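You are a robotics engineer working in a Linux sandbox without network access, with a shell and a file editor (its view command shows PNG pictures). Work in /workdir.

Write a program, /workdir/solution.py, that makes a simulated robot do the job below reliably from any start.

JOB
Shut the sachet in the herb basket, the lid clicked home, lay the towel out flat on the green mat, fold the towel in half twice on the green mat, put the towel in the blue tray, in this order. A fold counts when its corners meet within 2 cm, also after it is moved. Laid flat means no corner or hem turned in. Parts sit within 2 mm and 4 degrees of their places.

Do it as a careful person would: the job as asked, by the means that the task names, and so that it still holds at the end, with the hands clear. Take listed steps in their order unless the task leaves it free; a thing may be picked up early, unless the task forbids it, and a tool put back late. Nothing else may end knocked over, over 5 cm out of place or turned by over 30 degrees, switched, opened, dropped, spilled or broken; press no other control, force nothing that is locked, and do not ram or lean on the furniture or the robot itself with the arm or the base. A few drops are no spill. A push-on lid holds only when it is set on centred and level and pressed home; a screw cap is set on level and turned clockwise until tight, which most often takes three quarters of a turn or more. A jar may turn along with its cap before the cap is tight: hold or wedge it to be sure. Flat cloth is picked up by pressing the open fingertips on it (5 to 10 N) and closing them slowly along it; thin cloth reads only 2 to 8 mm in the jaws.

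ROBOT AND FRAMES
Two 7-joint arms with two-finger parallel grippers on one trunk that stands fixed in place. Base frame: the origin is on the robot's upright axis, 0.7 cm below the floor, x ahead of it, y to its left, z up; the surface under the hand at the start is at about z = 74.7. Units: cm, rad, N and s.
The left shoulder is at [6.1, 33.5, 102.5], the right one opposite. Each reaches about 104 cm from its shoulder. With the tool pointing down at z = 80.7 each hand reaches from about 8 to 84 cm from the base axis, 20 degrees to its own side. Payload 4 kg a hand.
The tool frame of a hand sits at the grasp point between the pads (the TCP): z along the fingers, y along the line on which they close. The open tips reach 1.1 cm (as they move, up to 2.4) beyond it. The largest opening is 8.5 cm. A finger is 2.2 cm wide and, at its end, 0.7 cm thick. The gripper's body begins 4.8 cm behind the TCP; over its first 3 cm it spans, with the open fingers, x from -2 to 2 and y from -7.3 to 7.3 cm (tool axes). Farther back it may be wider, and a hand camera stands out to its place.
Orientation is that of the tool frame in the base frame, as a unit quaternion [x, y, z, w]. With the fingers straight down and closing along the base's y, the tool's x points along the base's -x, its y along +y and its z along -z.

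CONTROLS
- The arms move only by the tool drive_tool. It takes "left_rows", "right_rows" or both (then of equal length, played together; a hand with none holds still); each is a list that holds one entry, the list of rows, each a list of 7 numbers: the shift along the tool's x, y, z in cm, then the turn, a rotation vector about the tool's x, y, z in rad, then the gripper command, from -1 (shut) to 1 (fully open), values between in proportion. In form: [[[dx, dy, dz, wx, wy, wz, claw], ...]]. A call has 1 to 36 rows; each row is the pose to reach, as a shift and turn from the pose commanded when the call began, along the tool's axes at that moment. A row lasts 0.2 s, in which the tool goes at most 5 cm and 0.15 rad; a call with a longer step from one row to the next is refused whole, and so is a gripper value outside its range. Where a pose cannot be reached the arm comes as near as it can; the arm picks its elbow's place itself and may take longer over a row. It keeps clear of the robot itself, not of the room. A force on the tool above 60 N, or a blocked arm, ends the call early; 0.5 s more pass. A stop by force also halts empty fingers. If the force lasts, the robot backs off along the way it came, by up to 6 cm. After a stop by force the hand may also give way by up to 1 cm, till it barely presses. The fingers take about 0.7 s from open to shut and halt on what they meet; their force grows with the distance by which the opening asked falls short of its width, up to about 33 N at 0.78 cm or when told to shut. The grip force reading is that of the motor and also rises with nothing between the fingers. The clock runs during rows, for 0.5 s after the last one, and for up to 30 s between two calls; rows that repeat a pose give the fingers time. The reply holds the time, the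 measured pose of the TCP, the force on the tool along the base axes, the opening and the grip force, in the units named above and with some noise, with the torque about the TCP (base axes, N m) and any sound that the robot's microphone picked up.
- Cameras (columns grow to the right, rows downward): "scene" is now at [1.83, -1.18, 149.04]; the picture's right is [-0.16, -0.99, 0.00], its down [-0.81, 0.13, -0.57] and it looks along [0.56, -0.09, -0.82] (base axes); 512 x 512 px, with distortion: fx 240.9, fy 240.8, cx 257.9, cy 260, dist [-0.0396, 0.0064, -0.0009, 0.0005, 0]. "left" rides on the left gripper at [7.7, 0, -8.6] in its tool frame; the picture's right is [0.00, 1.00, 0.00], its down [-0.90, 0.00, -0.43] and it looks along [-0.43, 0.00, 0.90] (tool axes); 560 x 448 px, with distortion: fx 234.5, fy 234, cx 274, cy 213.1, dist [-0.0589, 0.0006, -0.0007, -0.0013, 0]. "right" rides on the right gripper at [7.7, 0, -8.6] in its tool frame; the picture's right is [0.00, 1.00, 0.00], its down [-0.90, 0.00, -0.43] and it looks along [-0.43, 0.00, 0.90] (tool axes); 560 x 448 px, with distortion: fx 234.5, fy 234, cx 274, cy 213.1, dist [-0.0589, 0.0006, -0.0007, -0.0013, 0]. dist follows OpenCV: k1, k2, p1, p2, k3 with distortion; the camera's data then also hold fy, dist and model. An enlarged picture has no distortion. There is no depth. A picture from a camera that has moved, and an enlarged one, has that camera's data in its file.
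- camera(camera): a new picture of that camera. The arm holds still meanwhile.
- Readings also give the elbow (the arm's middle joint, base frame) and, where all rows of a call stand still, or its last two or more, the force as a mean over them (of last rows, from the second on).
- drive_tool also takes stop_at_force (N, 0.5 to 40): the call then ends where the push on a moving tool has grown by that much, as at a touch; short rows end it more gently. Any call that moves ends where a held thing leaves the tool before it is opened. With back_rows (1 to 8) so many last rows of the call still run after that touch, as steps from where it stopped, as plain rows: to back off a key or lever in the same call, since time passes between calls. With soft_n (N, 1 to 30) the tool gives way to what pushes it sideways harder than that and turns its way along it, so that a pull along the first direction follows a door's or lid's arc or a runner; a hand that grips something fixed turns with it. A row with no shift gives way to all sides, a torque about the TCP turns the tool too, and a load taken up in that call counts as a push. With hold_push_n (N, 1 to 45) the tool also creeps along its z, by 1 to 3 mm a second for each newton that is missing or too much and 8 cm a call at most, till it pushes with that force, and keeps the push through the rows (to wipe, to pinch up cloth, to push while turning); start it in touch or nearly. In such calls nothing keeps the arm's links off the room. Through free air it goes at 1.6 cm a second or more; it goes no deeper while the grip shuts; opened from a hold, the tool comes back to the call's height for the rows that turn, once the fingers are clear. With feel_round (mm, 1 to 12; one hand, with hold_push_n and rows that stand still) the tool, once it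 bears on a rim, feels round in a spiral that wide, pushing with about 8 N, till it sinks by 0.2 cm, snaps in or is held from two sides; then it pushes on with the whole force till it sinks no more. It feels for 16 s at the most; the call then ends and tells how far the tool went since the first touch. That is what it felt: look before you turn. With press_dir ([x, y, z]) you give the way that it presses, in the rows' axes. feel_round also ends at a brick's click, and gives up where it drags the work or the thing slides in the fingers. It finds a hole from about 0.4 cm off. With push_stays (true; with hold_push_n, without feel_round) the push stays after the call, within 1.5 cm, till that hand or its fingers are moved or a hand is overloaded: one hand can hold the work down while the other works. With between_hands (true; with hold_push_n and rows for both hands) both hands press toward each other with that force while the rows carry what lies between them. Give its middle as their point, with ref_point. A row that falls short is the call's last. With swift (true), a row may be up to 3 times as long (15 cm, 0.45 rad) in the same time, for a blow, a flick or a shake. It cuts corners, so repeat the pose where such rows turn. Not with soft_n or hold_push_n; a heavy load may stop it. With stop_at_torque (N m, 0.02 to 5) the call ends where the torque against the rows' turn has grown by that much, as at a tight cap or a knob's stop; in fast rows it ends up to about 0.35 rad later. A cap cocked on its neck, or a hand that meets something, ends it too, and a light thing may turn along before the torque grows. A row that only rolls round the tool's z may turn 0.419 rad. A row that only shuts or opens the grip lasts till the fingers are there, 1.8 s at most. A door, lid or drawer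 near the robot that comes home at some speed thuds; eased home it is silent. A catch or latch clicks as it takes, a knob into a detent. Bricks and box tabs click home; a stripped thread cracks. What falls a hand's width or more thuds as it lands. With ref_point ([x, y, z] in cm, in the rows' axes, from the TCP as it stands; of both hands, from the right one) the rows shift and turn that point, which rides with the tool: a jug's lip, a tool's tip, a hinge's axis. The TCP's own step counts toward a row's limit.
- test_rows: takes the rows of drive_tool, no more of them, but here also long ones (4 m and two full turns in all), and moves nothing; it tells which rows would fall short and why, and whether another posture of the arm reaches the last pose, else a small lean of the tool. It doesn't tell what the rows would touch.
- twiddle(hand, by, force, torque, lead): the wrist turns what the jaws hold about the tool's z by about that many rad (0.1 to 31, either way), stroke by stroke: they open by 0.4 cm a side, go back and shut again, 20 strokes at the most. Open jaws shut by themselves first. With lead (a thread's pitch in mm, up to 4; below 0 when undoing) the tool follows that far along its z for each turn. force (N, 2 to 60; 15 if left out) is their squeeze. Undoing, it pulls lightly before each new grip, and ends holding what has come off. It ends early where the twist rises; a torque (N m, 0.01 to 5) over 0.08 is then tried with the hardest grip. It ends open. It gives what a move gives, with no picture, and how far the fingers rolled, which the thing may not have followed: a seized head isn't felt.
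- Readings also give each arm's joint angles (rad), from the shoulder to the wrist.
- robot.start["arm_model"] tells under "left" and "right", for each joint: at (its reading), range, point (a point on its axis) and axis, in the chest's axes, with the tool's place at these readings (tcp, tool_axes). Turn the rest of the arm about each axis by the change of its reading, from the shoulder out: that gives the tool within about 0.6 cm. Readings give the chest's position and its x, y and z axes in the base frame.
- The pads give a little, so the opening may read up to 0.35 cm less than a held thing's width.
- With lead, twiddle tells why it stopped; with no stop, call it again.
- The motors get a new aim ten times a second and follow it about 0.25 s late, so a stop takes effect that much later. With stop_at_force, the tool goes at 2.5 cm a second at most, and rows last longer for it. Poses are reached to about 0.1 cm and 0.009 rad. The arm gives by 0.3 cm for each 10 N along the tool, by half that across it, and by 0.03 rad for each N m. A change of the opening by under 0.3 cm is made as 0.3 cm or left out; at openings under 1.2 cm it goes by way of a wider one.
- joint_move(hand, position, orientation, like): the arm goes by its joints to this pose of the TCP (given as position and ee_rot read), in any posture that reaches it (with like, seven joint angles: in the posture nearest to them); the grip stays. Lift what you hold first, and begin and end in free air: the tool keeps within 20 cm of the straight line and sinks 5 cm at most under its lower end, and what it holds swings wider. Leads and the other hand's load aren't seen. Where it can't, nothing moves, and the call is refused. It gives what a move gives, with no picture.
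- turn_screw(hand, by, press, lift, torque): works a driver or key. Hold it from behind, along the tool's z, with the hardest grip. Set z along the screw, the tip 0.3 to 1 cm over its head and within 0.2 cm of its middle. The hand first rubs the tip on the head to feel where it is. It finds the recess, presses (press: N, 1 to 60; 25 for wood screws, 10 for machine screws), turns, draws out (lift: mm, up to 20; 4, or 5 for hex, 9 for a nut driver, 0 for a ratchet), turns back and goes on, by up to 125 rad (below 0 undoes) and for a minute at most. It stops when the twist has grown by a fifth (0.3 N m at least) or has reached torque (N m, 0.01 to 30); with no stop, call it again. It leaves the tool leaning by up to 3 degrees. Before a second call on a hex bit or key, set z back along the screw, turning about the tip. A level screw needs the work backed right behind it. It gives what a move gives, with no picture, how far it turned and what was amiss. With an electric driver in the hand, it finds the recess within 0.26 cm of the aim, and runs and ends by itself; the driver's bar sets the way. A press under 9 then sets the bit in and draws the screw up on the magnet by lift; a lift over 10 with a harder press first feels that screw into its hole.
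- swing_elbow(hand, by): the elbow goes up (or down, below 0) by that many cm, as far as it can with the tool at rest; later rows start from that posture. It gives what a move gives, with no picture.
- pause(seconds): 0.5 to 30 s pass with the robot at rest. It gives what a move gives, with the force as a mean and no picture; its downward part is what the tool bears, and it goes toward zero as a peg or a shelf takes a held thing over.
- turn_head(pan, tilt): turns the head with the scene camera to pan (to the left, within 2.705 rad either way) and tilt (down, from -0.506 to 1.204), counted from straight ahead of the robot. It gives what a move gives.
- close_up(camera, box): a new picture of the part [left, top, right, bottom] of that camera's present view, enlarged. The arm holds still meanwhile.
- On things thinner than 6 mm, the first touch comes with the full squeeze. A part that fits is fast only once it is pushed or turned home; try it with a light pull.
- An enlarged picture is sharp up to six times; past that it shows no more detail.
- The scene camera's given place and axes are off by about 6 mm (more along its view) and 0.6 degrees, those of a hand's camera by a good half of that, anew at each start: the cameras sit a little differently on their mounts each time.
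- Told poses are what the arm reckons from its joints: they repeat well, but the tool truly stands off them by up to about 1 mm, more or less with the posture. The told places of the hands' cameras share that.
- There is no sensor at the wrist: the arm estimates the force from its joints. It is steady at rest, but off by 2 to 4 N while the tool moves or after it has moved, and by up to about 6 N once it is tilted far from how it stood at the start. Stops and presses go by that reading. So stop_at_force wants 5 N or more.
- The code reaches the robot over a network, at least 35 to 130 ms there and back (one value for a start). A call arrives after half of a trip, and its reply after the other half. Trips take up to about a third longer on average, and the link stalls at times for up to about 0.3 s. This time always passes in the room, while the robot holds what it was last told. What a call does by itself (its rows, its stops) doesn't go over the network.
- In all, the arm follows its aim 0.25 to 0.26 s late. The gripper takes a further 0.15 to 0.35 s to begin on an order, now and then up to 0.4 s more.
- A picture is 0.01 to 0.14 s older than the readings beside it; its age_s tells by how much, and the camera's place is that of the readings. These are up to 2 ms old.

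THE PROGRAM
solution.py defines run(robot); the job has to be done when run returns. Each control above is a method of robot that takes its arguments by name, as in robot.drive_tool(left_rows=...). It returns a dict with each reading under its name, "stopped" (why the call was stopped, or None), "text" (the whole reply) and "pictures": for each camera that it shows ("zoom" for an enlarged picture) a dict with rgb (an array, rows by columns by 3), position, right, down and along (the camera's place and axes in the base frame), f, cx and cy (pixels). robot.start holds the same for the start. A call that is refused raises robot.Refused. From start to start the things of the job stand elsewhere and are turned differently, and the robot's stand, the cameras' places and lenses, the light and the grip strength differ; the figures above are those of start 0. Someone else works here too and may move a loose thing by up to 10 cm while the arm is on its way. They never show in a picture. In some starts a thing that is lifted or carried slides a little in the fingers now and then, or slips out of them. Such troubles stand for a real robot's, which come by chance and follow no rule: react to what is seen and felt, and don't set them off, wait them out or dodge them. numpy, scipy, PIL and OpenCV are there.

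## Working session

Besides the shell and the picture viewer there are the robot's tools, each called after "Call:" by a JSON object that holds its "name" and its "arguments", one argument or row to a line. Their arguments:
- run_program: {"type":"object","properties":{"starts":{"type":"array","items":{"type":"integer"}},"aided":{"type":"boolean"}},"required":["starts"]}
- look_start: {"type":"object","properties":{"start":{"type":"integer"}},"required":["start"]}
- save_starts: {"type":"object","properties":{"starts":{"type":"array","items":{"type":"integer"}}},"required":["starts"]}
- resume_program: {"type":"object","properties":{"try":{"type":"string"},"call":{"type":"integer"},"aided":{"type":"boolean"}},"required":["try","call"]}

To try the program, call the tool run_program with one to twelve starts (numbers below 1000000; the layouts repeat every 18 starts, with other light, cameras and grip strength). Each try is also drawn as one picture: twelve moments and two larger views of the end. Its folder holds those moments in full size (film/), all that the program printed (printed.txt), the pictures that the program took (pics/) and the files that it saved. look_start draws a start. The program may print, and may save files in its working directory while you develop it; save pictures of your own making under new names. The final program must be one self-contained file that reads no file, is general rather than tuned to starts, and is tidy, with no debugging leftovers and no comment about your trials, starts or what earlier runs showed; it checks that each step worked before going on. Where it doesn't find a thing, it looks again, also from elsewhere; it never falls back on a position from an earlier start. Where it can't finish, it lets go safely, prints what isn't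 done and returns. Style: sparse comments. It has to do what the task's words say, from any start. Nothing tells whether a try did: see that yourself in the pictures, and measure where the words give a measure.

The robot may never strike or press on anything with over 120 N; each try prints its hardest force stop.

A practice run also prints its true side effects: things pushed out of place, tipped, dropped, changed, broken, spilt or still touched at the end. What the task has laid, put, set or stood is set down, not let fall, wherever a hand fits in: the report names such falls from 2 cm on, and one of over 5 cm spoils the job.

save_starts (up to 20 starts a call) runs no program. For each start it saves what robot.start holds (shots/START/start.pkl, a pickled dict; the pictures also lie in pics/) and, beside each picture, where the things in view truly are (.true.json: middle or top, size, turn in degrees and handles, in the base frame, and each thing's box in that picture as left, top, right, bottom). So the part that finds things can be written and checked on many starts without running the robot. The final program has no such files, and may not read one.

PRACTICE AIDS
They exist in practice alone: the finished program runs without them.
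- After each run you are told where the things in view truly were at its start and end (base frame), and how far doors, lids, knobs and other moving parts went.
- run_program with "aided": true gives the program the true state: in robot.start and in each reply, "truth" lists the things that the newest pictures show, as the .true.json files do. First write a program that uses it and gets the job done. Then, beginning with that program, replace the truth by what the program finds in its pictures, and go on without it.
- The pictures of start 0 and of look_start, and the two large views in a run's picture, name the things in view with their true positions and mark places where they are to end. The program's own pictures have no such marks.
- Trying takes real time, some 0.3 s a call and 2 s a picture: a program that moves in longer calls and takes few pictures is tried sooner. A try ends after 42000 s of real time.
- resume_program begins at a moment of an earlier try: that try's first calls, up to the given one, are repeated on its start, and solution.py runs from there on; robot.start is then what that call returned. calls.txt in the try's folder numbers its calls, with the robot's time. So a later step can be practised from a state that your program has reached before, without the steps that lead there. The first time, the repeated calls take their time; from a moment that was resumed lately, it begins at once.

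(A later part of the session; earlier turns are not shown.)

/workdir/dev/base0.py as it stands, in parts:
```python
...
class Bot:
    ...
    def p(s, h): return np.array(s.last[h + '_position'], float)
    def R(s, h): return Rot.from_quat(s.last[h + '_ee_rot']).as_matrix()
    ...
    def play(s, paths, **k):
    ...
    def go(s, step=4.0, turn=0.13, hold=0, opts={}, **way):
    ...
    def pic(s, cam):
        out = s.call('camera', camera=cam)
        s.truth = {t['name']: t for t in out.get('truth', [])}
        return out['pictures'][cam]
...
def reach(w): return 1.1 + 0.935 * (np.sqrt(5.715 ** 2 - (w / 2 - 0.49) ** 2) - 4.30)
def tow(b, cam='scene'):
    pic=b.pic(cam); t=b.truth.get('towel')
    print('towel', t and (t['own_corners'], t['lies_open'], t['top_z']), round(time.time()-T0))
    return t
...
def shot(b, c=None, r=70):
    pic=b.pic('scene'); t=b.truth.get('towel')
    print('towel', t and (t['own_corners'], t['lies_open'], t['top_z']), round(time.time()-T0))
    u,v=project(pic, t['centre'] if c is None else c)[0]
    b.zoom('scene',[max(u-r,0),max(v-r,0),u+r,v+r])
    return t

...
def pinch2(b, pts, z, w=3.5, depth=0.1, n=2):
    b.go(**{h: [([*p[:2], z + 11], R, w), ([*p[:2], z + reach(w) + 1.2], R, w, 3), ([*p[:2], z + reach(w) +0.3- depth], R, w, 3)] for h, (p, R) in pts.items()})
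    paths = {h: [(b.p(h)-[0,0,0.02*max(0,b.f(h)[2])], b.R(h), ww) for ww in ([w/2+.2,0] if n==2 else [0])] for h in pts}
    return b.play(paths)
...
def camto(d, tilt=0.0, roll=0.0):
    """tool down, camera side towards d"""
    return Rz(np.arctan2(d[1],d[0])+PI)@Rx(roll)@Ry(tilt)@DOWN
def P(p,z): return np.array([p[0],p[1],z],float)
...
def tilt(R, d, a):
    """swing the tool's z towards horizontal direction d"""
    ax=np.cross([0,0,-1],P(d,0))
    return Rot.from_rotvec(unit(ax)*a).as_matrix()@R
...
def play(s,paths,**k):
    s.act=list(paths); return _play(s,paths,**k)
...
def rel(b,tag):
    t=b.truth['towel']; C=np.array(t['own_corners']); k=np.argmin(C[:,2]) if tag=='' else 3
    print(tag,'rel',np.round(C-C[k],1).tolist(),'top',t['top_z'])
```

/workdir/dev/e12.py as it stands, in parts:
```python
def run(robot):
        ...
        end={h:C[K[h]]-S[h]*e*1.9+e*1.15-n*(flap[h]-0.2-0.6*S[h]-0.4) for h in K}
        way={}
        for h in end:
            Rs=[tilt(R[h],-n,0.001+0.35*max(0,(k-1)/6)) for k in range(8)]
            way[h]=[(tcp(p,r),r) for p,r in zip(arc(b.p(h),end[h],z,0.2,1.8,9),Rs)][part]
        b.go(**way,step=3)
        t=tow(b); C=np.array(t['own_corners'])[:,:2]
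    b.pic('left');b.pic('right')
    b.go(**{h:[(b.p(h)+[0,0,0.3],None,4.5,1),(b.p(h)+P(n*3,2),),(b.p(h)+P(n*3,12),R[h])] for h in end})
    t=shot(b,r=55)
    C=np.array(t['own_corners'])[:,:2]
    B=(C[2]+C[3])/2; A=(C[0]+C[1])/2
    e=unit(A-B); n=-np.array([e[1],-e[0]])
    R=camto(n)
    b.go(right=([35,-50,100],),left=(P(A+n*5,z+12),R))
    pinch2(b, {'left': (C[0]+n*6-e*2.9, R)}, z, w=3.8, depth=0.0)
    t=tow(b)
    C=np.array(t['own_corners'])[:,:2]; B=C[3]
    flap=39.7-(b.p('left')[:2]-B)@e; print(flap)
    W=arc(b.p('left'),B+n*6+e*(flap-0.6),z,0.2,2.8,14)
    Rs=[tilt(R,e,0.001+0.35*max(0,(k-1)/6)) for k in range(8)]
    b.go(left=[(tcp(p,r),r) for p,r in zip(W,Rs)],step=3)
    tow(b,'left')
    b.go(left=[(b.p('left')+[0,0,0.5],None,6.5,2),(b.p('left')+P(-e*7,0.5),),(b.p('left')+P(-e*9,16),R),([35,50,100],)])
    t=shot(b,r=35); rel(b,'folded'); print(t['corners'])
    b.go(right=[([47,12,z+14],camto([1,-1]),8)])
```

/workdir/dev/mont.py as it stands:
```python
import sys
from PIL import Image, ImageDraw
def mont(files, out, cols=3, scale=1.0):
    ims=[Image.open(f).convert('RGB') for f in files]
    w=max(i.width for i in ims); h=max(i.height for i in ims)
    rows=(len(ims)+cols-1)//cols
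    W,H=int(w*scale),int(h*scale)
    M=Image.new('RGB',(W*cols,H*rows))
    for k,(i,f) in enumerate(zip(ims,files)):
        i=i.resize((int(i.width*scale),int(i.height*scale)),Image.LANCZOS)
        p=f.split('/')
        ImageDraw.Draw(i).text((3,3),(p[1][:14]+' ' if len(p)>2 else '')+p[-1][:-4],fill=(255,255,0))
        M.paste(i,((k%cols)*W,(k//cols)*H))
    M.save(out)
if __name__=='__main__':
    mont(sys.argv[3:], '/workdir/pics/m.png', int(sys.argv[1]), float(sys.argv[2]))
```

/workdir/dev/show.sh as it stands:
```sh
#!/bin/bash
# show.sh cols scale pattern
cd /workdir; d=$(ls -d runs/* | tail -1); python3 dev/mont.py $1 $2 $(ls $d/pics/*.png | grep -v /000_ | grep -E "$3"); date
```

View /workdir/pics/m.png

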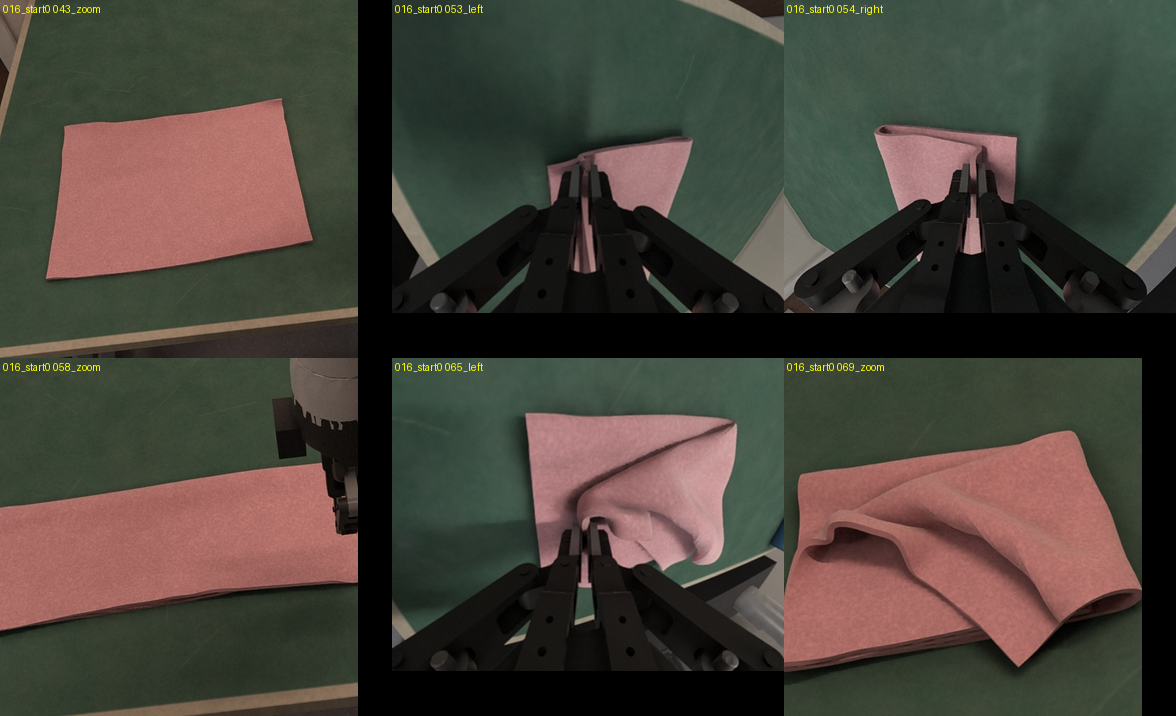

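```bash
cd /workdir; python3 - <<'E'
s=open('dev/e12.py').read()
s=s.replace("[(b.p(h)+[0,0,0.3],None,4.5,1),(b.p(h)+P(n*3,2),),(b.p(h)+P(n*3,12),R[h])]","[(None,),(None,None,5,1),(b.p(h)+P(n*1,3),),(b.p(h)+P(n*3,12),R[h])]")
s=s.replace("pinch2(b, {'left': (C[0]+n*6-e*2.9, R)}, z, w=3.8, depth=0.0)","""c=C[0]+n*6-e*3.7; W=4.8
    b.go(left=[(P(c,z+reach(W)+1.2),R,W,4)])
    b.play({'left':[(b.p('left'),R,W)]*3+[(b.p('left'),R,w) for w in (W-1,W-2,W-3,0)]},hold_push_n=8)""")
s=s.replace("[(b.p('left')+[0,0,0.5],None,6.5,2),(b.p('left')+P(-e*7,0.5),)","[(None,),(None,None,7.5,1),(b.p('left')+P(-e*6,1.5),)")
s=s.replace("z,0.2,2.8,14)","z,0.2,3.0,13)")
open('dev/e12.py','w').write(s)
E
cat dev/base0.py dev/e12.py > solution.py
```

```text
(no output)
```

Call:
{"name": "resume_program", "arguments": {
  "try": "007_start0",
  "call": 30,
  "aided": true
}}

```text
start 0: the program ran to its end; ended at 94 s after 23 calls; force stops 0; side effects: none; picture: runs/017_start0/film.png
truly, at the start (base frame, cm): herb sachet middle [60.9, -36.9, 76.7], turned -93.0 degrees; basket lid middle [61.1, -29.1, 76.5], turned -93.0 degrees; towel middle [52.4, 12.3, 77.1], its own corners [[62.6, 17.8, 77.7], [58.8, 6.2, 75.0], [58.5, 8.2, 75.6], [40.7, 23.3, 75.0]], 26% lying open; green mat top [67.2, -9.9, 74.7], turned -93.0 degrees; return tray top [48.0, -36.0, 75.1], turned -93.0 degrees; blue tray middle [48.0, -36.0, 76.5], turned -93.0 degrees; herb basket middle [60.8, -44.3, 77.3], turned -93.0 degrees
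truly, at the end (base frame, cm): herb sachet middle [60.9, -36.9, 76.7], turned -93.0 degrees; basket lid middle [61.1, -29.1, 76.5], turned -93.0 degrees; towel middle [46.6, 19.7, 76.0], its own corners [[38.7, 28.4, 77.0], [38.5, 29.7, 76.5], [39.6, 28.3, 75.5], [39.6, 27.6, 75.0]], 27% lying open; green mat top [67.2, -9.9, 74.7], turned -93.0 degrees; return tray top [48.0, -36.0, 75.1], turned -93.0 degrees
towel ([[39.5, -10.0, 75.2], [68.5, -9.5, 76.4], [69.0, 29.7, 75.3], [39.5, 29.8, 75.5]], 0.99, 76.4) 1
#2 t=59.2 | L [67.74, 27.78, 77.34] F[-1.7, 0.1, 6.0] o=3.53 g=0.6 | R [67.32, -7.65, 77.28] F[-2.0, -0.1, 4.3] o=3.53 g=0.5 
#3 t=61.5 | L [67.88, 27.64, 77.82] F[-2.6, -1.0, 12.4] o=0.42 g=32.7 | R [67.35, -7.6, 77.35] F[-1.0, -0.9, 6.1] o=0.42 g=33.0 
towel ([[41.0, -9.8, 75.2], [67.3, -7.8, 77.8], [68.1, 29.5, 75.5], [41.0, 30.1, 75.6]], 0.96, 77.8) 18
{'left': np.float64(2.737448456134441), 'right': np.float64(3.235573564018768)}
#5 t=65.1 | L [43.71, 29.27, 82.1] F[0.7, -1.9, 0.6] o=0.42 g=33.0 | R [45.39, -6.9, 82.54] F[0.8, 0.7, 0.1] o=0.42 g=32.8 
towel ([[40.9, -9.7, 75.2], [45.2, -7.1, 83.0], [44.5, 31.1, 79.9], [40.6, 30.0, 75.5]], 0.51, 83.0) 36
#7 t=66.1 | L [41.29, 29.29, 78.7] F[1.1, 1.3, 1.4] o=0.42 g=32.6 | R [43.36, -6.63, 78.76] F[-0.3, 0.6, 0.9] o=0.42 g=33.1 
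towel ([[41.4, -9.7, 75.2], [43.2, -6.8, 79.2], [42.2, 31.2, 76.6], [39.9, 30.0, 75.4]], 0.5, 79.2) 42
#11 t=70.1 | L [38.2, 29.26, 90.71] F[-0.6, -1.0, 0.5] o=5.02 g=0.0 | R [40.27, -6.73, 90.8] F[-1.8, 0.3, -0.2] o=5.05 g=0.1 
towel ([[41.3, -9.6, 75.1], [40.4, -8.2, 75.4], [40.1, 30.7, 76.8], [39.8, 30.1, 75.0]], 0.51, 77.0) 53
#14 t=73.9 | L [45.79, -8.67, 86.86] F[-0.3, 0.4, 0.4] o=5.02 g=0.0 | R [35.18, -49.91, 100.09] F[-1.2, 1.0, -0.3] o=5.05 g=0.1 
#15 t=76.5 | L [47.25, -5.88, 78.0] F[0.6, 1.1, -0.1] o=4.71 g=0.1 
#16 t=79.7 | L [47.51, -6.05, 77.85] F[-2.0, 1.4, 10.3] o=0.91 g=30.8 
towel ([[42.6, -9.9, 75.3], [42.0, -9.2, 76.3], [39.9, 28.7, 76.7], [39.7, 28.2, 75.0]], 0.48, 77.8) 84
5.280169508467765
#18 t=83.9 | L [45.6, 24.76, 79.5] F[-0.6, 1.9, 4.9] o=0.84 g=27.4 
towel ([[40.3, 20.6, 78.0], [39.9, 21.2, 79.2], [40.0, 28.6, 76.8], [39.7, 28.0, 75.0]], 0.25, 79.5) 115
#20 t=88.0 | L [34.87, 49.9, 99.92] F[0.1, -0.8, 0.8] o=7.49 g=0.1 
towel ([[38.7, 28.4, 77.0], [38.5, 29.7, 76.5], [39.6, 28.3, 75.5], [39.6, 27.6, 75.0]], 0.27, 78.7) 130
folded rel [[-0.9, 0.8, 2.0], [-1.1, 2.1, 1.5], [0.0, 0.7, 0.5], [0.0, 0.0, 0.0]] top 78.7
[[38.5, 29.7, 76.5], [40.1, 9.1, 76.5], [55.0, 11.1, 75.5], [52.3, 30.2, 77.9]]
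#23 t=94.0 | R [46.87, 11.85, 88.65] F[-0.3, -0.7, -0.3] o=8.13 g=0.1
```

```bash
cd /workdir; dev/show.sh 3 0.7 '0(5[5-9]|[6-9].)_(zoom|right|left)'; tail -1 runs/017*/calls.txt
```

```text
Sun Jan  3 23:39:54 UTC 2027
53 94.0 s drive_tool
```

View /workdir/pics/m.png

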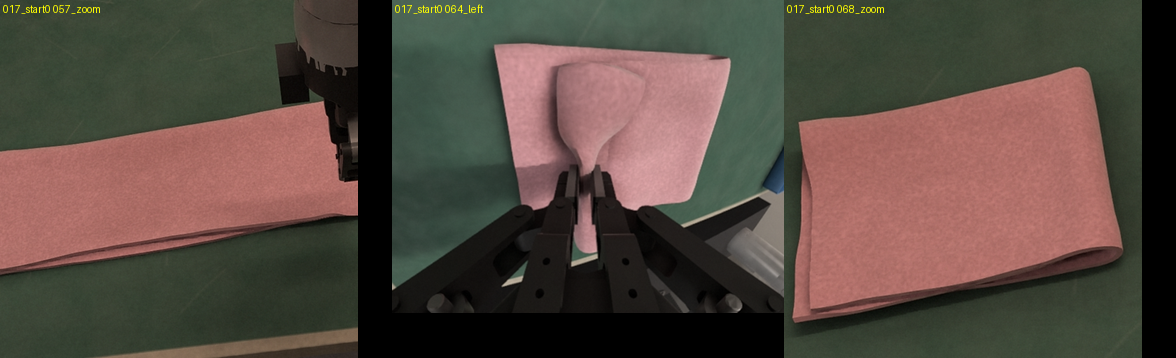

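```bash
cd /workdir && ls && ls dev runs && cat dev/base0.py && cat dev/e11.py && cat dev/e12.py && cat dev/show.sh dev/mont.py
```

```text
dev
pics
runs
shots
solution.py
start0
dev:
base0.py
e1.py
e10.py
e11.py
e12.py
e2.py
e3.py
e4.py
e5.py
e6.py
e7.py
e8.py
e9.py
mont.py
show.sh

runs:
002_start0
003_start0
004_start0
005_start0
006_start0
007_start0
008_start0
009_start0
010_start0
011_start0
012_start0
013_start0
014_start0
015_start0
016_start0
017_start0
import time
import numpy as np
import cv2
from scipy.spatial.transform import Rotation as Rot, Slerp

DOWN = np.diag([-1.0, 1.0, -1.0])
def Rz(a): return Rot.from_rotvec([0, 0, a]).as_matrix()
def Ry(a): return Rot.from_rotvec([0, a, 0]).as_matrix()
def Rx(a): return Rot.from_rotvec([a, 0, 0]).as_matrix()
def down(yaw=0.0, pitch=0.0): return Rz(yaw) @ Ry(pitch) @ DOWN
def claw(w): return float(np.clip(w / 8.5 * 2 - 1, -1, 1))

class Bot:
    def __init__(s, robot):
        s.r = robot
        s.last = robot.start
        s.w = {h: (8.5 if robot.start[h + '_opening'] > 8 else (0 if robot.start[h+'_gripper_force']>3 else robot.start[h + '_opening'])) for h in ('left', 'right')}
        s.n = 0
    def p(s, h): return np.array(s.last[h + '_position'], float)
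    def R(s, h): return Rot.from_quat(s.last[h + '_ee_rot']).as_matrix()
    def f(s, h): return np.array(s.last[h + '_wrist_force'], float)
    def log(s, tag=''):
        l = s.last
        print(f"#{s.n} t={l['time']:.1f} {tag}", *[f"| {h[0].upper()} {l[h+'_position']} F{l[h+'_wrist_force']} o={l[h+'_opening']} g={l[h+'_gripper_force']}" for h in ('left','right')], l['stopped'] or '', *[x for x in l['text'].split('\n') if not x.startswith(('left_','right_','time','chest','head','left joints','right joints','truth'))])
    def call(s, name, **k):
        s.n += 1
        out = getattr(s.r, name)(**k)
        if 'left_position' in out: s.last = out
        return out
    def rows(s, h, poses):
        p0, R0 = s.p(h), s.R(h)
        return [[*(R0.T @ (p - p0)), *Rot.from_matrix(R0.T @ R).as_rotvec(), claw(w)] for p, R, w in poses]
    def play(s, paths, **k):
        n = len(next(iter(paths.values())))
        for i in range(0, n, 36):
            a = {h + '_rows': [[[float(v) for v in r] for r in s.rows(h, P[i:i + 36])]] for h, P in paths.items()}
            out = s.call('drive_tool', **a, **k)
            for h, P in paths.items(): s.w[h] = P[i:i + 36][-1][2]
            s.log()
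            if out['stopped']: break
        return out
    def go(s, step=4.0, turn=0.13, hold=0, opts={}, **way):
        way = {h: (v if isinstance(v, list) else [v]) for h, v in way.items()}
        cur = {h: (s.p(h), s.R(h), s.w[h]) for h in way}
        paths = {h: [] for h in way}
        for i in range(len(next(iter(way.values())))):
            nxt = {}
            n = 1
            for h in way:
                t = tuple(way[h][i]) + (None,) * 3
                nxt[h] = tuple(c if v is None else (np.array(v, float) if j<2 else v) for j, (c, v) in enumerate(zip(cur[h], t)))
                n = max(n, np.linalg.norm(nxt[h][0] - cur[h][0]) / step, Rot.from_matrix(cur[h][1].T @ nxt[h][1]).magnitude() / turn, t[3] or 0)
            n = int(np.ceil(n))
            for h in way:
                rv = Rot.from_matrix(cur[h][1].T @ nxt[h][1]).as_rotvec()
                for j in range(1, n + 1):
                    u = j / n
                    paths[h].append((cur[h][0] + u * (nxt[h][0] - cur[h][0]), cur[h][1] @ Rot.from_rotvec(rv * u).as_matrix(), cur[h][2] + u * (nxt[h][2] - cur[h][2])))
            cur = nxt
        for h in way: paths[h] += [paths[h][-1]] * hold
        return s.play(paths, **opts)
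    def pic(s, cam):
        out = s.call('camera', camera=cam)
        s.truth = {t['name']: t for t in out.get('truth', [])}
        return out['pictures'][cam]
    def zoom(s, cam, box):
        out = s.call('close_up', camera=cam, box=[int(v) for v in box])
        return out['pictures']['zoom']

def project(pic, P):
    P = np.atleast_2d(np.array(P, float)) - pic['position']
    z = P @ pic['along']
    x, y = P @ pic['right'] / z, P @ pic['down'] / z
    if pic.get('dist') is not None:
        k1, k2, p1, p2, k3 = pic['dist']
        r2 = x * x + y * y
        g = 1 + r2 * (k1 + r2 * (k2 + r2 * k3))
        x, y = x * g + 2 * p1 * x * y + p2 * (r2 + 2 * x * x), y * g + p1 * (r2 + 2 * y * y) + 2 * p2 * x * y
    return np.stack([pic['cx'] + pic['f'] * x, pic['cy'] + pic.get('fy', pic['f']) * y], -1)

def reach(w): return 1.1 + 0.935 * (np.sqrt(5.715 ** 2 - (w / 2 - 0.49) ** 2) - 4.30)
def tow(b, cam='scene'):
    pic=b.pic(cam); t=b.truth.get('towel')
    print('towel', t and (t['own_corners'], t['lies_open'], t['top_z']), round(time.time()-T0))
    return t
T0=time.time()
def pinch(b, pts, z, w=3.5, push=7):
    b.go(**{h: [([*p[:2], z + 9], R, w), ([*p[:2], z + reach(w) + 0.8], R, w, 3)] for h, (p, R) in pts.items()})
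    paths = {h: [(b.p(h), b.R(h), w)] * 6 + [(b.p(h), b.R(h), w * (1 - k / 6)) for k in range(1, 7)] + [(b.p(h), b.R(h), 0)] for h in pts}
    return b.play(paths, hold_push_n=push)
def shot(b, c=None, r=70):
    pic=b.pic('scene'); t=b.truth.get('towel')
    print('towel', t and (t['own_corners'], t['lies_open'], t['top_z']), round(time.time()-T0))
    u,v=project(pic, t['centre'] if c is None else c)[0]
    b.zoom('scene',[max(u-r,0),max(v-r,0),u+r,v+r])
    return t

def home(b):
    for h,sg in (('left',1),('right',-1)):
        b.call('joint_move', hand=h, position=[40,sg*38,105], orientation=[float(v) for v in Rot.from_matrix(down(np.pi)).as_quat()], like=[0,0.3,0,1.5,0,1.3,0])
        print(b.last[h+'_joint angles'], b.last[h+'_elbow']); b.log()
def pinch2(b, pts, z, w=3.5, depth=0.1, n=2):
    b.go(**{h: [([*p[:2], z + 11], R, w), ([*p[:2], z + reach(w) + 1.2], R, w, 3), ([*p[:2], z + reach(w) +0.3- depth], R, w, 3)] for h, (p, R) in pts.items()})
    paths = {h: [(b.p(h)-[0,0,0.02*max(0,b.f(h)[2])], b.R(h), ww) for ww in ([w/2+.2,0] if n==2 else [0])] for h in pts}
    return b.play(paths)
PI=np.pi
def unit(v): v=np.array(v,float); return v/np.linalg.norm(v)
def camto(d, tilt=0.0, roll=0.0):
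    """tool down, camera side towards d"""
    return Rz(np.arctan2(d[1],d[0])+PI)@Rx(roll)@Ry(tilt)@DOWN
def P(p,z): return np.array([p[0],p[1],z],float)
def arc(p0,p1,z,h0,h1,top,n=8):
    out=[]
    for k in range(1,n+1):
        a=PI*k/n; u=(1-np.cos(a))/2*0.5+0.5*k/n
        q=p0[:2]+(p1[:2]-p0[:2])*u
        out.append(P(q,z+h0+(h1-h0)*u+top*np.sin(a)**0.8 if k<n else z+h1))
    return out
def tilt(R, d, a):
    """swing the tool's z towards horizontal direction d"""
    ax=np.cross([0,0,-1],P(d,0))
    return Rot.from_rotvec(unit(ax)*a).as_matrix()@R
def tcp(tip,R): return np.array(tip)-R[:,2]*2.4
_log=Bot.log
def log(s,tag=''):
    l=s.last
    hs=[h for h in ('left','right') if h in getattr(s,'act',('left','right'))]
    print(f"#{s.n} t={l['time']:.1f}", *[f"| {h[0].upper()} {l[h+'_position']} F{l[h+'_wrist_force']} o={l[h+'_opening']} g={l[h+'_gripper_force']}" for h in hs], l['stopped'] or '', *[x for x in l['text'].split('\n') if not x.startswith(('left_','right_','time','chest','head','left joints','right joints','truth'))])
Bot.log=log
_play=Bot.play
def play(s,paths,**k):
    s.act=list(paths); return _play(s,paths,**k)
Bot.play=play
def rel(b,tag):
    t=b.truth['towel']; C=np.array(t['own_corners']); k=np.argmin(C[:,2]) if tag=='' else 3
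    print(tag,'rel',np.round(C-C[k],1).tolist(),'top',t['top_z'])
def run(robot):
    b = Bot(robot)
    z=74.7
    t=tow(b); rel(b,'before'); print(t['corners'])
    c=np.array([47.0,8.6+IN])
    R=tilt(camto([1,0]),[0,1],TILT)
    b.go(right=[(P(c,z+12),R,W),(P(c,z+reach(W)+2.4),R,W,3)])
    b.play({'right':[(b.p('right'),R,W)]*3+[(b.p('right'),R,w) for w in (W-1.5,W-3,W-4.2,0)]},hold_push_n=7)
    shot(b,r=35); rel(b,'pinched')
    b.go(right=[(b.p('right')+[0,4,10],),(P([47,12],z+22),)],step=3)
    t=shot(b,r=45); rel(b,'lifted')
    p=b.p('right'); low=min(c[2] for c in t['own_corners'])-z-0.5
    H=22-low
    b.go(right=[(P(p,z+H+1),),(P(p+[0,-7,0],z+H-3),),(P(p+[0,-7-(H-7.5)*1.1,0],z+4.3),)],step=2.5)
    tow(b); rel(b,'laid')
    b.go(right=[(b.p('right')-[0,2,0.3],None,7.5,2),(b.p('right')+[0,-2,8],),(b.p('right')+[0,-15,18],)])
    shot(b,r=35); rel(b,'after')
def run(robot):
    b = Bot(robot)
    z=74.7
    t=tow(b)
    C=np.array(t['own_corners'])[:,:2]
    e=unit(C[2]-C[1]); n=unit(C[0]-C[1]+C[3]-C[2])
    R={'left':camto(e),'right':camto(-e)}
    pinch2(b, {'left': (C[2]-e*1.9+n*1.3, R['left']), 'right': (C[1]+e*1.9+n*1.3, R['right'])}, z, depth=0.25)
    t=tow(b); C=np.array(t['own_corners'])[:,:2]
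    K={'left':3,'right':0}; S={'left':1,'right':-1}
    flap={h:29.6-(C[K[h]]-b.p(h)[:2])@n for h in K}; print(flap)
    for part in (slice(0,7),slice(7,8)):
        end={h:C[K[h]]-S[h]*e*1.9+e*1.15-n*(flap[h]-0.2-0.6*S[h]-0.4) for h in K}
        way={}
        for h in end:
            Rs=[tilt(R[h],-n,0.001+0.35*max(0,(k-1)/6)) for k in range(8)]
            way[h]=[(tcp(p,r),r) for p,r in zip(arc(b.p(h),end[h],z,0.2,1.8,9),Rs)][part]
        b.go(**way,step=3)
        t=tow(b); C=np.array(t['own_corners'])[:,:2]
    b.pic('left');b.pic('right')
    b.go(**{h:[(None,),(None,None,5,1),(b.p(h)+P(n*1,3),),(b.p(h)+P(n*3,12),R[h])] for h in end})
    t=shot(b,r=55)
    C=np.array(t['own_corners'])[:,:2]
    B=(C[2]+C[3])/2; A=(C[0]+C[1])/2
    e=unit(A-B); n=-np.array([e[1],-e[0]])
    R=camto(n)
    b.go(right=([35,-50,100],),left=(P(A+n*5,z+12),R))
    c=C[0]+n*6-e*3.7; W=4.8
    b.go(left=[(P(c,z+reach(W)+1.2),R,W,4)])
    b.play({'left':[(b.p('left'),R,W)]*3+[(b.p('left'),R,w) for w in (W-1,W-2,W-3,0)]},hold_push_n=8)
    t=tow(b)
    C=np.array(t['own_corners'])[:,:2]; B=C[3]
    flap=39.7-(b.p('left')[:2]-B)@e; print(flap)
    W=arc(b.p('left'),B+n*6+e*(flap-0.6),z,0.2,3.0,13)
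    Rs=[tilt(R,e,0.001+0.35*max(0,(k-1)/6)) for k in range(8)]
    b.go(left=[(tcp(p,r),r) for p,r in zip(W,Rs)],step=3)
    tow(b,'left')
    b.go(left=[(None,),(None,None,7.5,1),(b.p('left')+P(-e*6,1.5),),(b.p('left')+P(-e*9,16),R),([35,50,100],)])
    t=shot(b,r=35); rel(b,'folded'); print(t['corners'])
    b.go(right=[([47,12,z+14],camto([1,-1]),8)])
#!/bin/bash
# show.sh cols scale pattern
cd /workdir; d=$(ls -d runs/* | tail -1); python3 dev/mont.py $1 $2 $(ls $d/pics/*.png | grep -v /000_ | grep -E "$3"); date
import sys
from PIL import Image, ImageDraw
def mont(files, out, cols=3, scale=1.0):
    ims=[Image.open(f).convert('RGB') for f in files]
    w=max(i.width for i in ims); h=max(i.height for i in ims)
    rows=(len(ims)+cols-1)//cols
    W,H=int(w*scale),int(h*scale)
    M=Image.new('RGB',(W*cols,H*rows))
    for k,(i,f) in enumerate(zip(ims,files)):
        i=i.resize((int(i.width*scale),int(i.height*scale)),Image.LANCZOS)
        p=f.split('/')
        ImageDraw.Draw(i).text((3,3),(p[1][:14]+' ' if len(p)>2 else '')+p[-1][:-4],fill=(255,255,0))
        M.paste(i,((k%cols)*W,(k//cols)*H))
    M.save(out)
if __name__=='__main__':
    mont(sys.argv[3:], '/workdir/pics/m.png', int(sys.argv[1]), float(sys.argv[2]))
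```

View /workdir/start0/pics/000_scene.png

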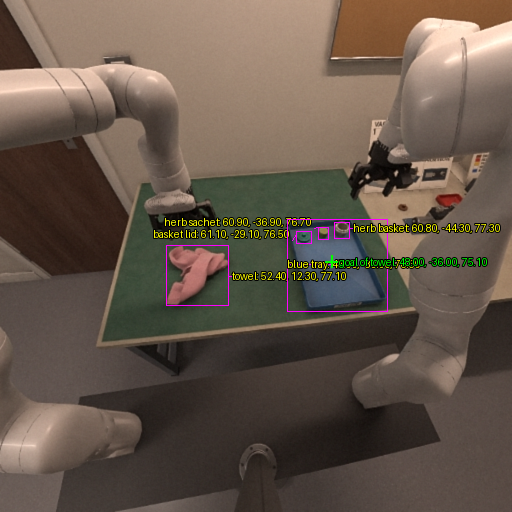

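```bash
cd /workdir && (cat dev/base0.py; echo "IN,TILT,W=7.0,0.001,7.5"; cat dev/e11.py) > solution.py
```

```text
(no output)
```

Call:
{"name": "resume_program", "arguments": {
  "try": "017_start0",
  "call": 53,
  "aided": true
}}

```text
start 0: the program ran to its end; ended at 110 s after 13 calls; force stops 0; side effects: none; picture: runs/018_start0/film.png
truly, at the start (base frame, cm): herb sachet middle [60.9, -36.9, 76.7], turned -93.0 degrees; basket lid middle [61.1, -29.1, 76.5], turned -93.0 degrees; towel middle [52.4, 12.3, 77.1], its own corners [[62.6, 17.8, 77.7], [58.8, 6.2, 75.0], [58.5, 8.2, 75.6], [40.7, 23.3, 75.0]], 26% lying open; green mat top [67.2, -9.9, 74.7], turned -93.0 degrees; return tray top [48.0, -36.0, 75.1], turned -93.0 degrees; blue tray middle [48.0, -36.0, 76.5], turned -93.0 degrees; herb basket middle [60.8, -44.3, 77.3], turned -93.0 degrees
truly, at the end (base frame, cm): herb sachet middle [60.9, -36.9, 76.7], turned -93.0 degrees; basket lid middle [61.1, -29.1, 76.5], turned -93.0 degrees; towel middle [47.1, -7.5, 76.3], its own corners [[37.3, -2.9, 76.2], [37.7, -1.4, 75.5], [38.9, -3.2, 75.0], [47.5, 7.4, 75.5]], 26% lying open; green mat top [67.2, -9.9, 74.7], turned -93.0 degrees; return tray top [48.0, -36.0, 75.1], turned -93.0 degrees; blue tray middle [48.0, -36.0, 76.5], turned -93.0 degrees; herb basket middle [60.8, -44.3, 77.3], turned -93.0 degrees
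towel ([[38.7, 28.4, 77.0], [38.5, 29.7, 76.5], [39.6, 28.3, 75.5], [39.6, 27.6, 75.0]], 0.27, 78.7) 109
before rel [[-0.9, 0.8, 2.0], [-1.1, 2.1, 1.5], [0.0, 0.7, 0.5], [0.0, 0.0, 0.0]] top 78.7
[[38.5, 29.7, 76.5], [40.1, 9.1, 76.5], [55.0, 11.1, 75.5], [52.3, 30.2, 77.9]]
#2 t=96.6 | R [47.02, 15.65, 78.67] F[-0.3, 0.9, 1.7] o=7.64 g=0.4 
#3 t=101.7 | R [47.17, 15.78, 78.34] F[-0.5, -0.9, 8.6] o=1.6 g=31.4 
towel ([[39.1, 26.3, 77.0], [38.8, 27.5, 76.5], [39.9, 26.2, 75.5], [39.8, 25.8, 75.0]], 0.21, 79.7) 151
pinched rel [[-0.7, 0.5, 2.0], [-1.0, 1.7, 1.5], [0.1, 0.4, 0.5], [0.0, 0.0, 0.0]] top 79.7
#6 t=104.1 | R [47.03, 11.99, 96.04] F[-0.9, -1.2, -0.4] o=1.48 g=28.6 
towel ([[37.7, 16.1, 86.1], [37.8, 14.8, 83.6], [39.8, 13.4, 83.5], [46.4, 15.2, 75.0]], 0.11, 97.2) 170
lifted rel [[-8.7, 0.9, 11.1], [-8.6, -0.4, 8.6], [-6.6, -1.8, 8.5], [0.0, 0.0, 0.0]] top 97.2
#9 t=107.5 | R [46.97, -11.12, 79.23] F[-0.6, 1.9, 4.9] o=1.48 g=28.7 
towel ([[37.4, -2.6, 76.2], [37.7, -1.1, 75.6], [38.8, -2.8, 75.0], [47.5, 7.8, 75.5]], 0.24, 80.6) 196
laid rel [[-10.1, -10.4, 0.7], [-9.8, -8.9, 0.1], [-8.7, -10.6, -0.5], [0.0, 0.0, 0.0]] top 80.6
#11 t=110.2 | R [46.99, -26.18, 97.19] F[-1.8, 0.5, -0.7] o=7.49 g=0.1 
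towel ([[37.3, -2.9, 76.2], [37.7, -1.4, 75.5], [38.9, -3.2, 75.0], [47.5, 7.4, 75.5]], 0.26, 79.5) 203
after rel [[-10.2, -10.3, 0.7], [-9.8, -8.8, 0.0], [-8.6, -10.6, -0.5], [0.0, 0.0, 0.0]] top 79.5
```

```bash
cd /workdir && (cat dev/base0.py; echo "IN,TILT,W=5.2,0.001,7"; cat dev/e11.py) > solution.py
```

```text
(no output)
```

Call:
{"name": "resume_program", "arguments": {
  "try": "017_start0",
  "call": 53,
  "aided": true
}}

```text
start 0: the program ran to its end; ended at 114 s after 13 calls; force stops 0; side effects: none; picture: runs/019_start0/film.png
truly, at the start (base frame, cm): herb sachet middle [60.9, -36.9, 76.7], turned -93.0 degrees; basket lid middle [61.1, -29.1, 76.5], turned -93.0 degrees; towel middle [52.4, 12.3, 77.1], its own corners [[62.6, 17.8, 77.7], [58.8, 6.2, 75.0], [58.5, 8.2, 75.6], [40.7, 23.3, 75.0]], 26% lying open; green mat top [67.2, -9.9, 74.7], turned -93.0 degrees; return tray top [48.0, -36.0, 75.1], turned -93.0 degrees; blue tray middle [48.0, -36.0, 76.5], turned -93.0 degrees; herb basket middle [60.8, -44.3, 77.3], turned -93.0 degrees
truly, at the end (base frame, cm): herb sachet middle [60.9, -36.9, 76.7], turned -93.0 degrees; basket lid middle [61.1, -29.1, 76.5], turned -93.0 degrees; towel middle [46.6, -6.3, 76.2], its own corners [[36.8, -0.6, 75.9], [37.6, 1.2, 75.5], [38.3, -1.2, 75.0], [44.0, 6.6, 75.5]], 27% lying open; green mat top [67.2, -9.9, 74.7], turned -93.0 degrees; return tray top [48.0, -36.0, 75.1], turned -93.0 degrees; blue tray middle [48.0, -36.0, 76.5], turned -93.0 degrees; herb basket middle [60.8, -44.3, 77.3], turned -93.0 degrees
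towel ([[38.7, 28.4, 77.0], [38.5, 29.7, 76.5], [39.6, 28.3, 75.5], [39.6, 27.6, 75.0]], 0.27, 78.7) 4
before rel [[-0.9, 0.8, 2.0], [-1.1, 2.1, 1.5], [0.0, 0.7, 0.5], [0.0, 0.0, 0.0]] top 78.7
[[38.5, 29.7, 76.5], [40.1, 9.1, 76.5], [55.0, 11.1, 75.5], [52.3, 30.2, 77.9]]
#2 t=96.6 | R [47.04, 13.82, 78.76] F[-0.3, 0.6, 1.7] o=6.92 g=0.1 
#3 t=105.0 | R [47.12, 14.05, 78.3] F[-3.0, -0.3, 7.4] o=1.56 g=29.8 
towel ([[38.7, 26.4, 77.0], [38.4, 27.9, 76.5], [39.5, 26.6, 75.5], [39.6, 25.9, 75.0]], 0.23, 79.4) 48
pinched rel [[-0.9, 0.5, 2.0], [-1.2, 2.0, 1.5], [-0.1, 0.7, 0.5], [0.0, 0.0, 0.0]] top 79.4
#6 t=107.2 | R [47.02, 11.83, 96.06] F[-1.1, 0.9, -1.9] o=1.41 g=24.4 
towel ([[38.0, 16.1, 83.2], [38.0, 12.9, 80.5], [39.7, 11.6, 80.7], [44.5, 12.7, 75.0]], 0.1, 96.8) 63
lifted rel [[-6.5, 3.4, 8.2], [-6.5, 0.2, 5.5], [-4.8, -1.1, 5.7], [0.0, 0.0, 0.0]] top 96.8
#9 t=110.8 | R [46.99, -11.19, 79.15] F[-2.1, 1.3, 3.1] o=1.41 g=24.8 
towel ([[36.9, -0.4, 75.9], [37.6, 1.5, 75.5], [38.3, -1.0, 75.0], [44.0, 6.9, 75.5]], 0.25, 80.1) 85
laid rel [[-7.1, -7.3, 0.4], [-6.4, -5.4, 0.0], [-5.7, -7.9, -0.5], [0.0, 0.0, 0.0]] top 80.1
#11 t=113.4 | R [47.01, -26.24, 97.04] F[-1.5, 0.3, -1.1] o=7.49 g=0.1 
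towel ([[36.8, -0.6, 75.9], [37.6, 1.2, 75.5], [38.3, -1.2, 75.0], [44.0, 6.6, 75.5]], 0.27, 79.4) 93
after rel [[-7.2, -7.2, 0.4], [-6.4, -5.4, 0.0], [-5.7, -7.8, -0.5], [0.0, 0.0, 0.0]] top 79.4
```

```bash
cd /workdir && dev/show.sh 3 0.8 zoom
```

```text
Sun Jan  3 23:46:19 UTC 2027
```

View /workdir/pics/m.png

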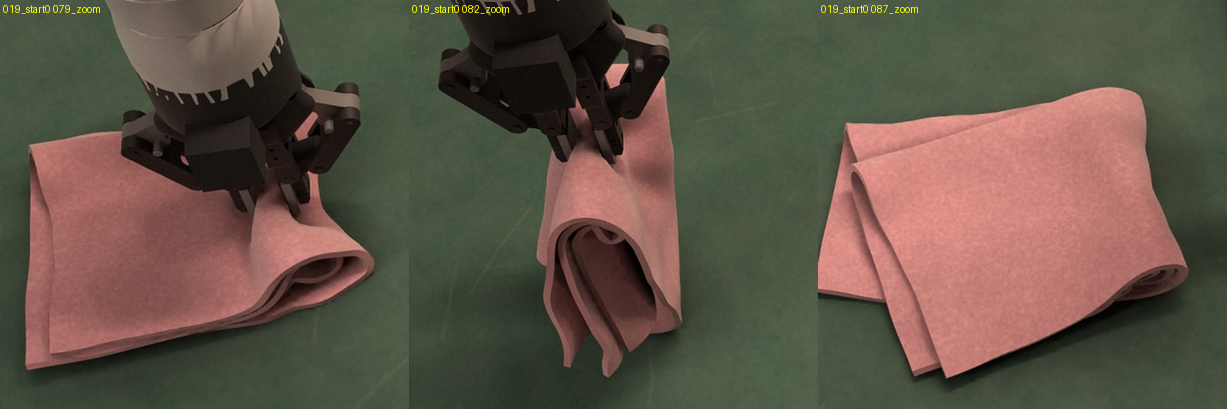

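```bash
cd /workdir && cat > dev/e13.py <<'EOF'
def run(robot):
    b = Bot(robot)
    z=74.7
    t=tow(b); rel(b,'before')
    d=np.array([0,1.,0])
    R=tilt(camto([1,0]),[0,1],A)
    u=np.array([0,np.cos(A),np.sin(A)])
    def at(tip,w): return np.array(tip)-R[:,2]*reach(w)+u*(w/2+0.7)
    S=np.array([46.5,8.6,z])
    b.go(right=[(at(S-d*3+[0,0,8],W),R,W),(at(S-d*2+[0,0,1],W),R,W,3)])
    b.go(right=[(at(S-d*2+[0,0,0.05],W),R,W,3)])
    b.pic('right')
    b.go(right=[(at(S+d*IN+[0,0,0.05],W),R,W,N)])
    shot(b,r=35); rel(b,'in'); b.pic('right')
    b.go(right=[(None,None,0,1)])
    shot(b,r=35); rel(b,'pinched'); b.pic('right')
    b.go(right=[(b.p('right')+[0,4,10],),(P([47,12],z+22),)],step=3)
    t=shot(b,r=45); rel(b,'lifted')
    p=b.p('right'); low=min(c[2] for c in t['own_corners'])-z-0.5
    H=22-low
    b.go(right=[(P(p,z+H+1),),(P(p+[0,-6,0],z+H-3),),(P(p+[0,-6-(H-7.5)*0.9,0],z+4.3),)],step=2.5)
    tow(b); rel(b,'laid')
    b.go(right=[(None,None,5,1),(b.p('right')+[0,-6,0.3],),(b.p('right')+[0,-15,18],)])
    shot(b,r=35); rel(b,'after')
EOF
(cat dev/base0.py; echo "A,IN,W,N=0.95,3.5,7,4"; cat dev/e13.py) > solution.py
```

```text
(no output)
```

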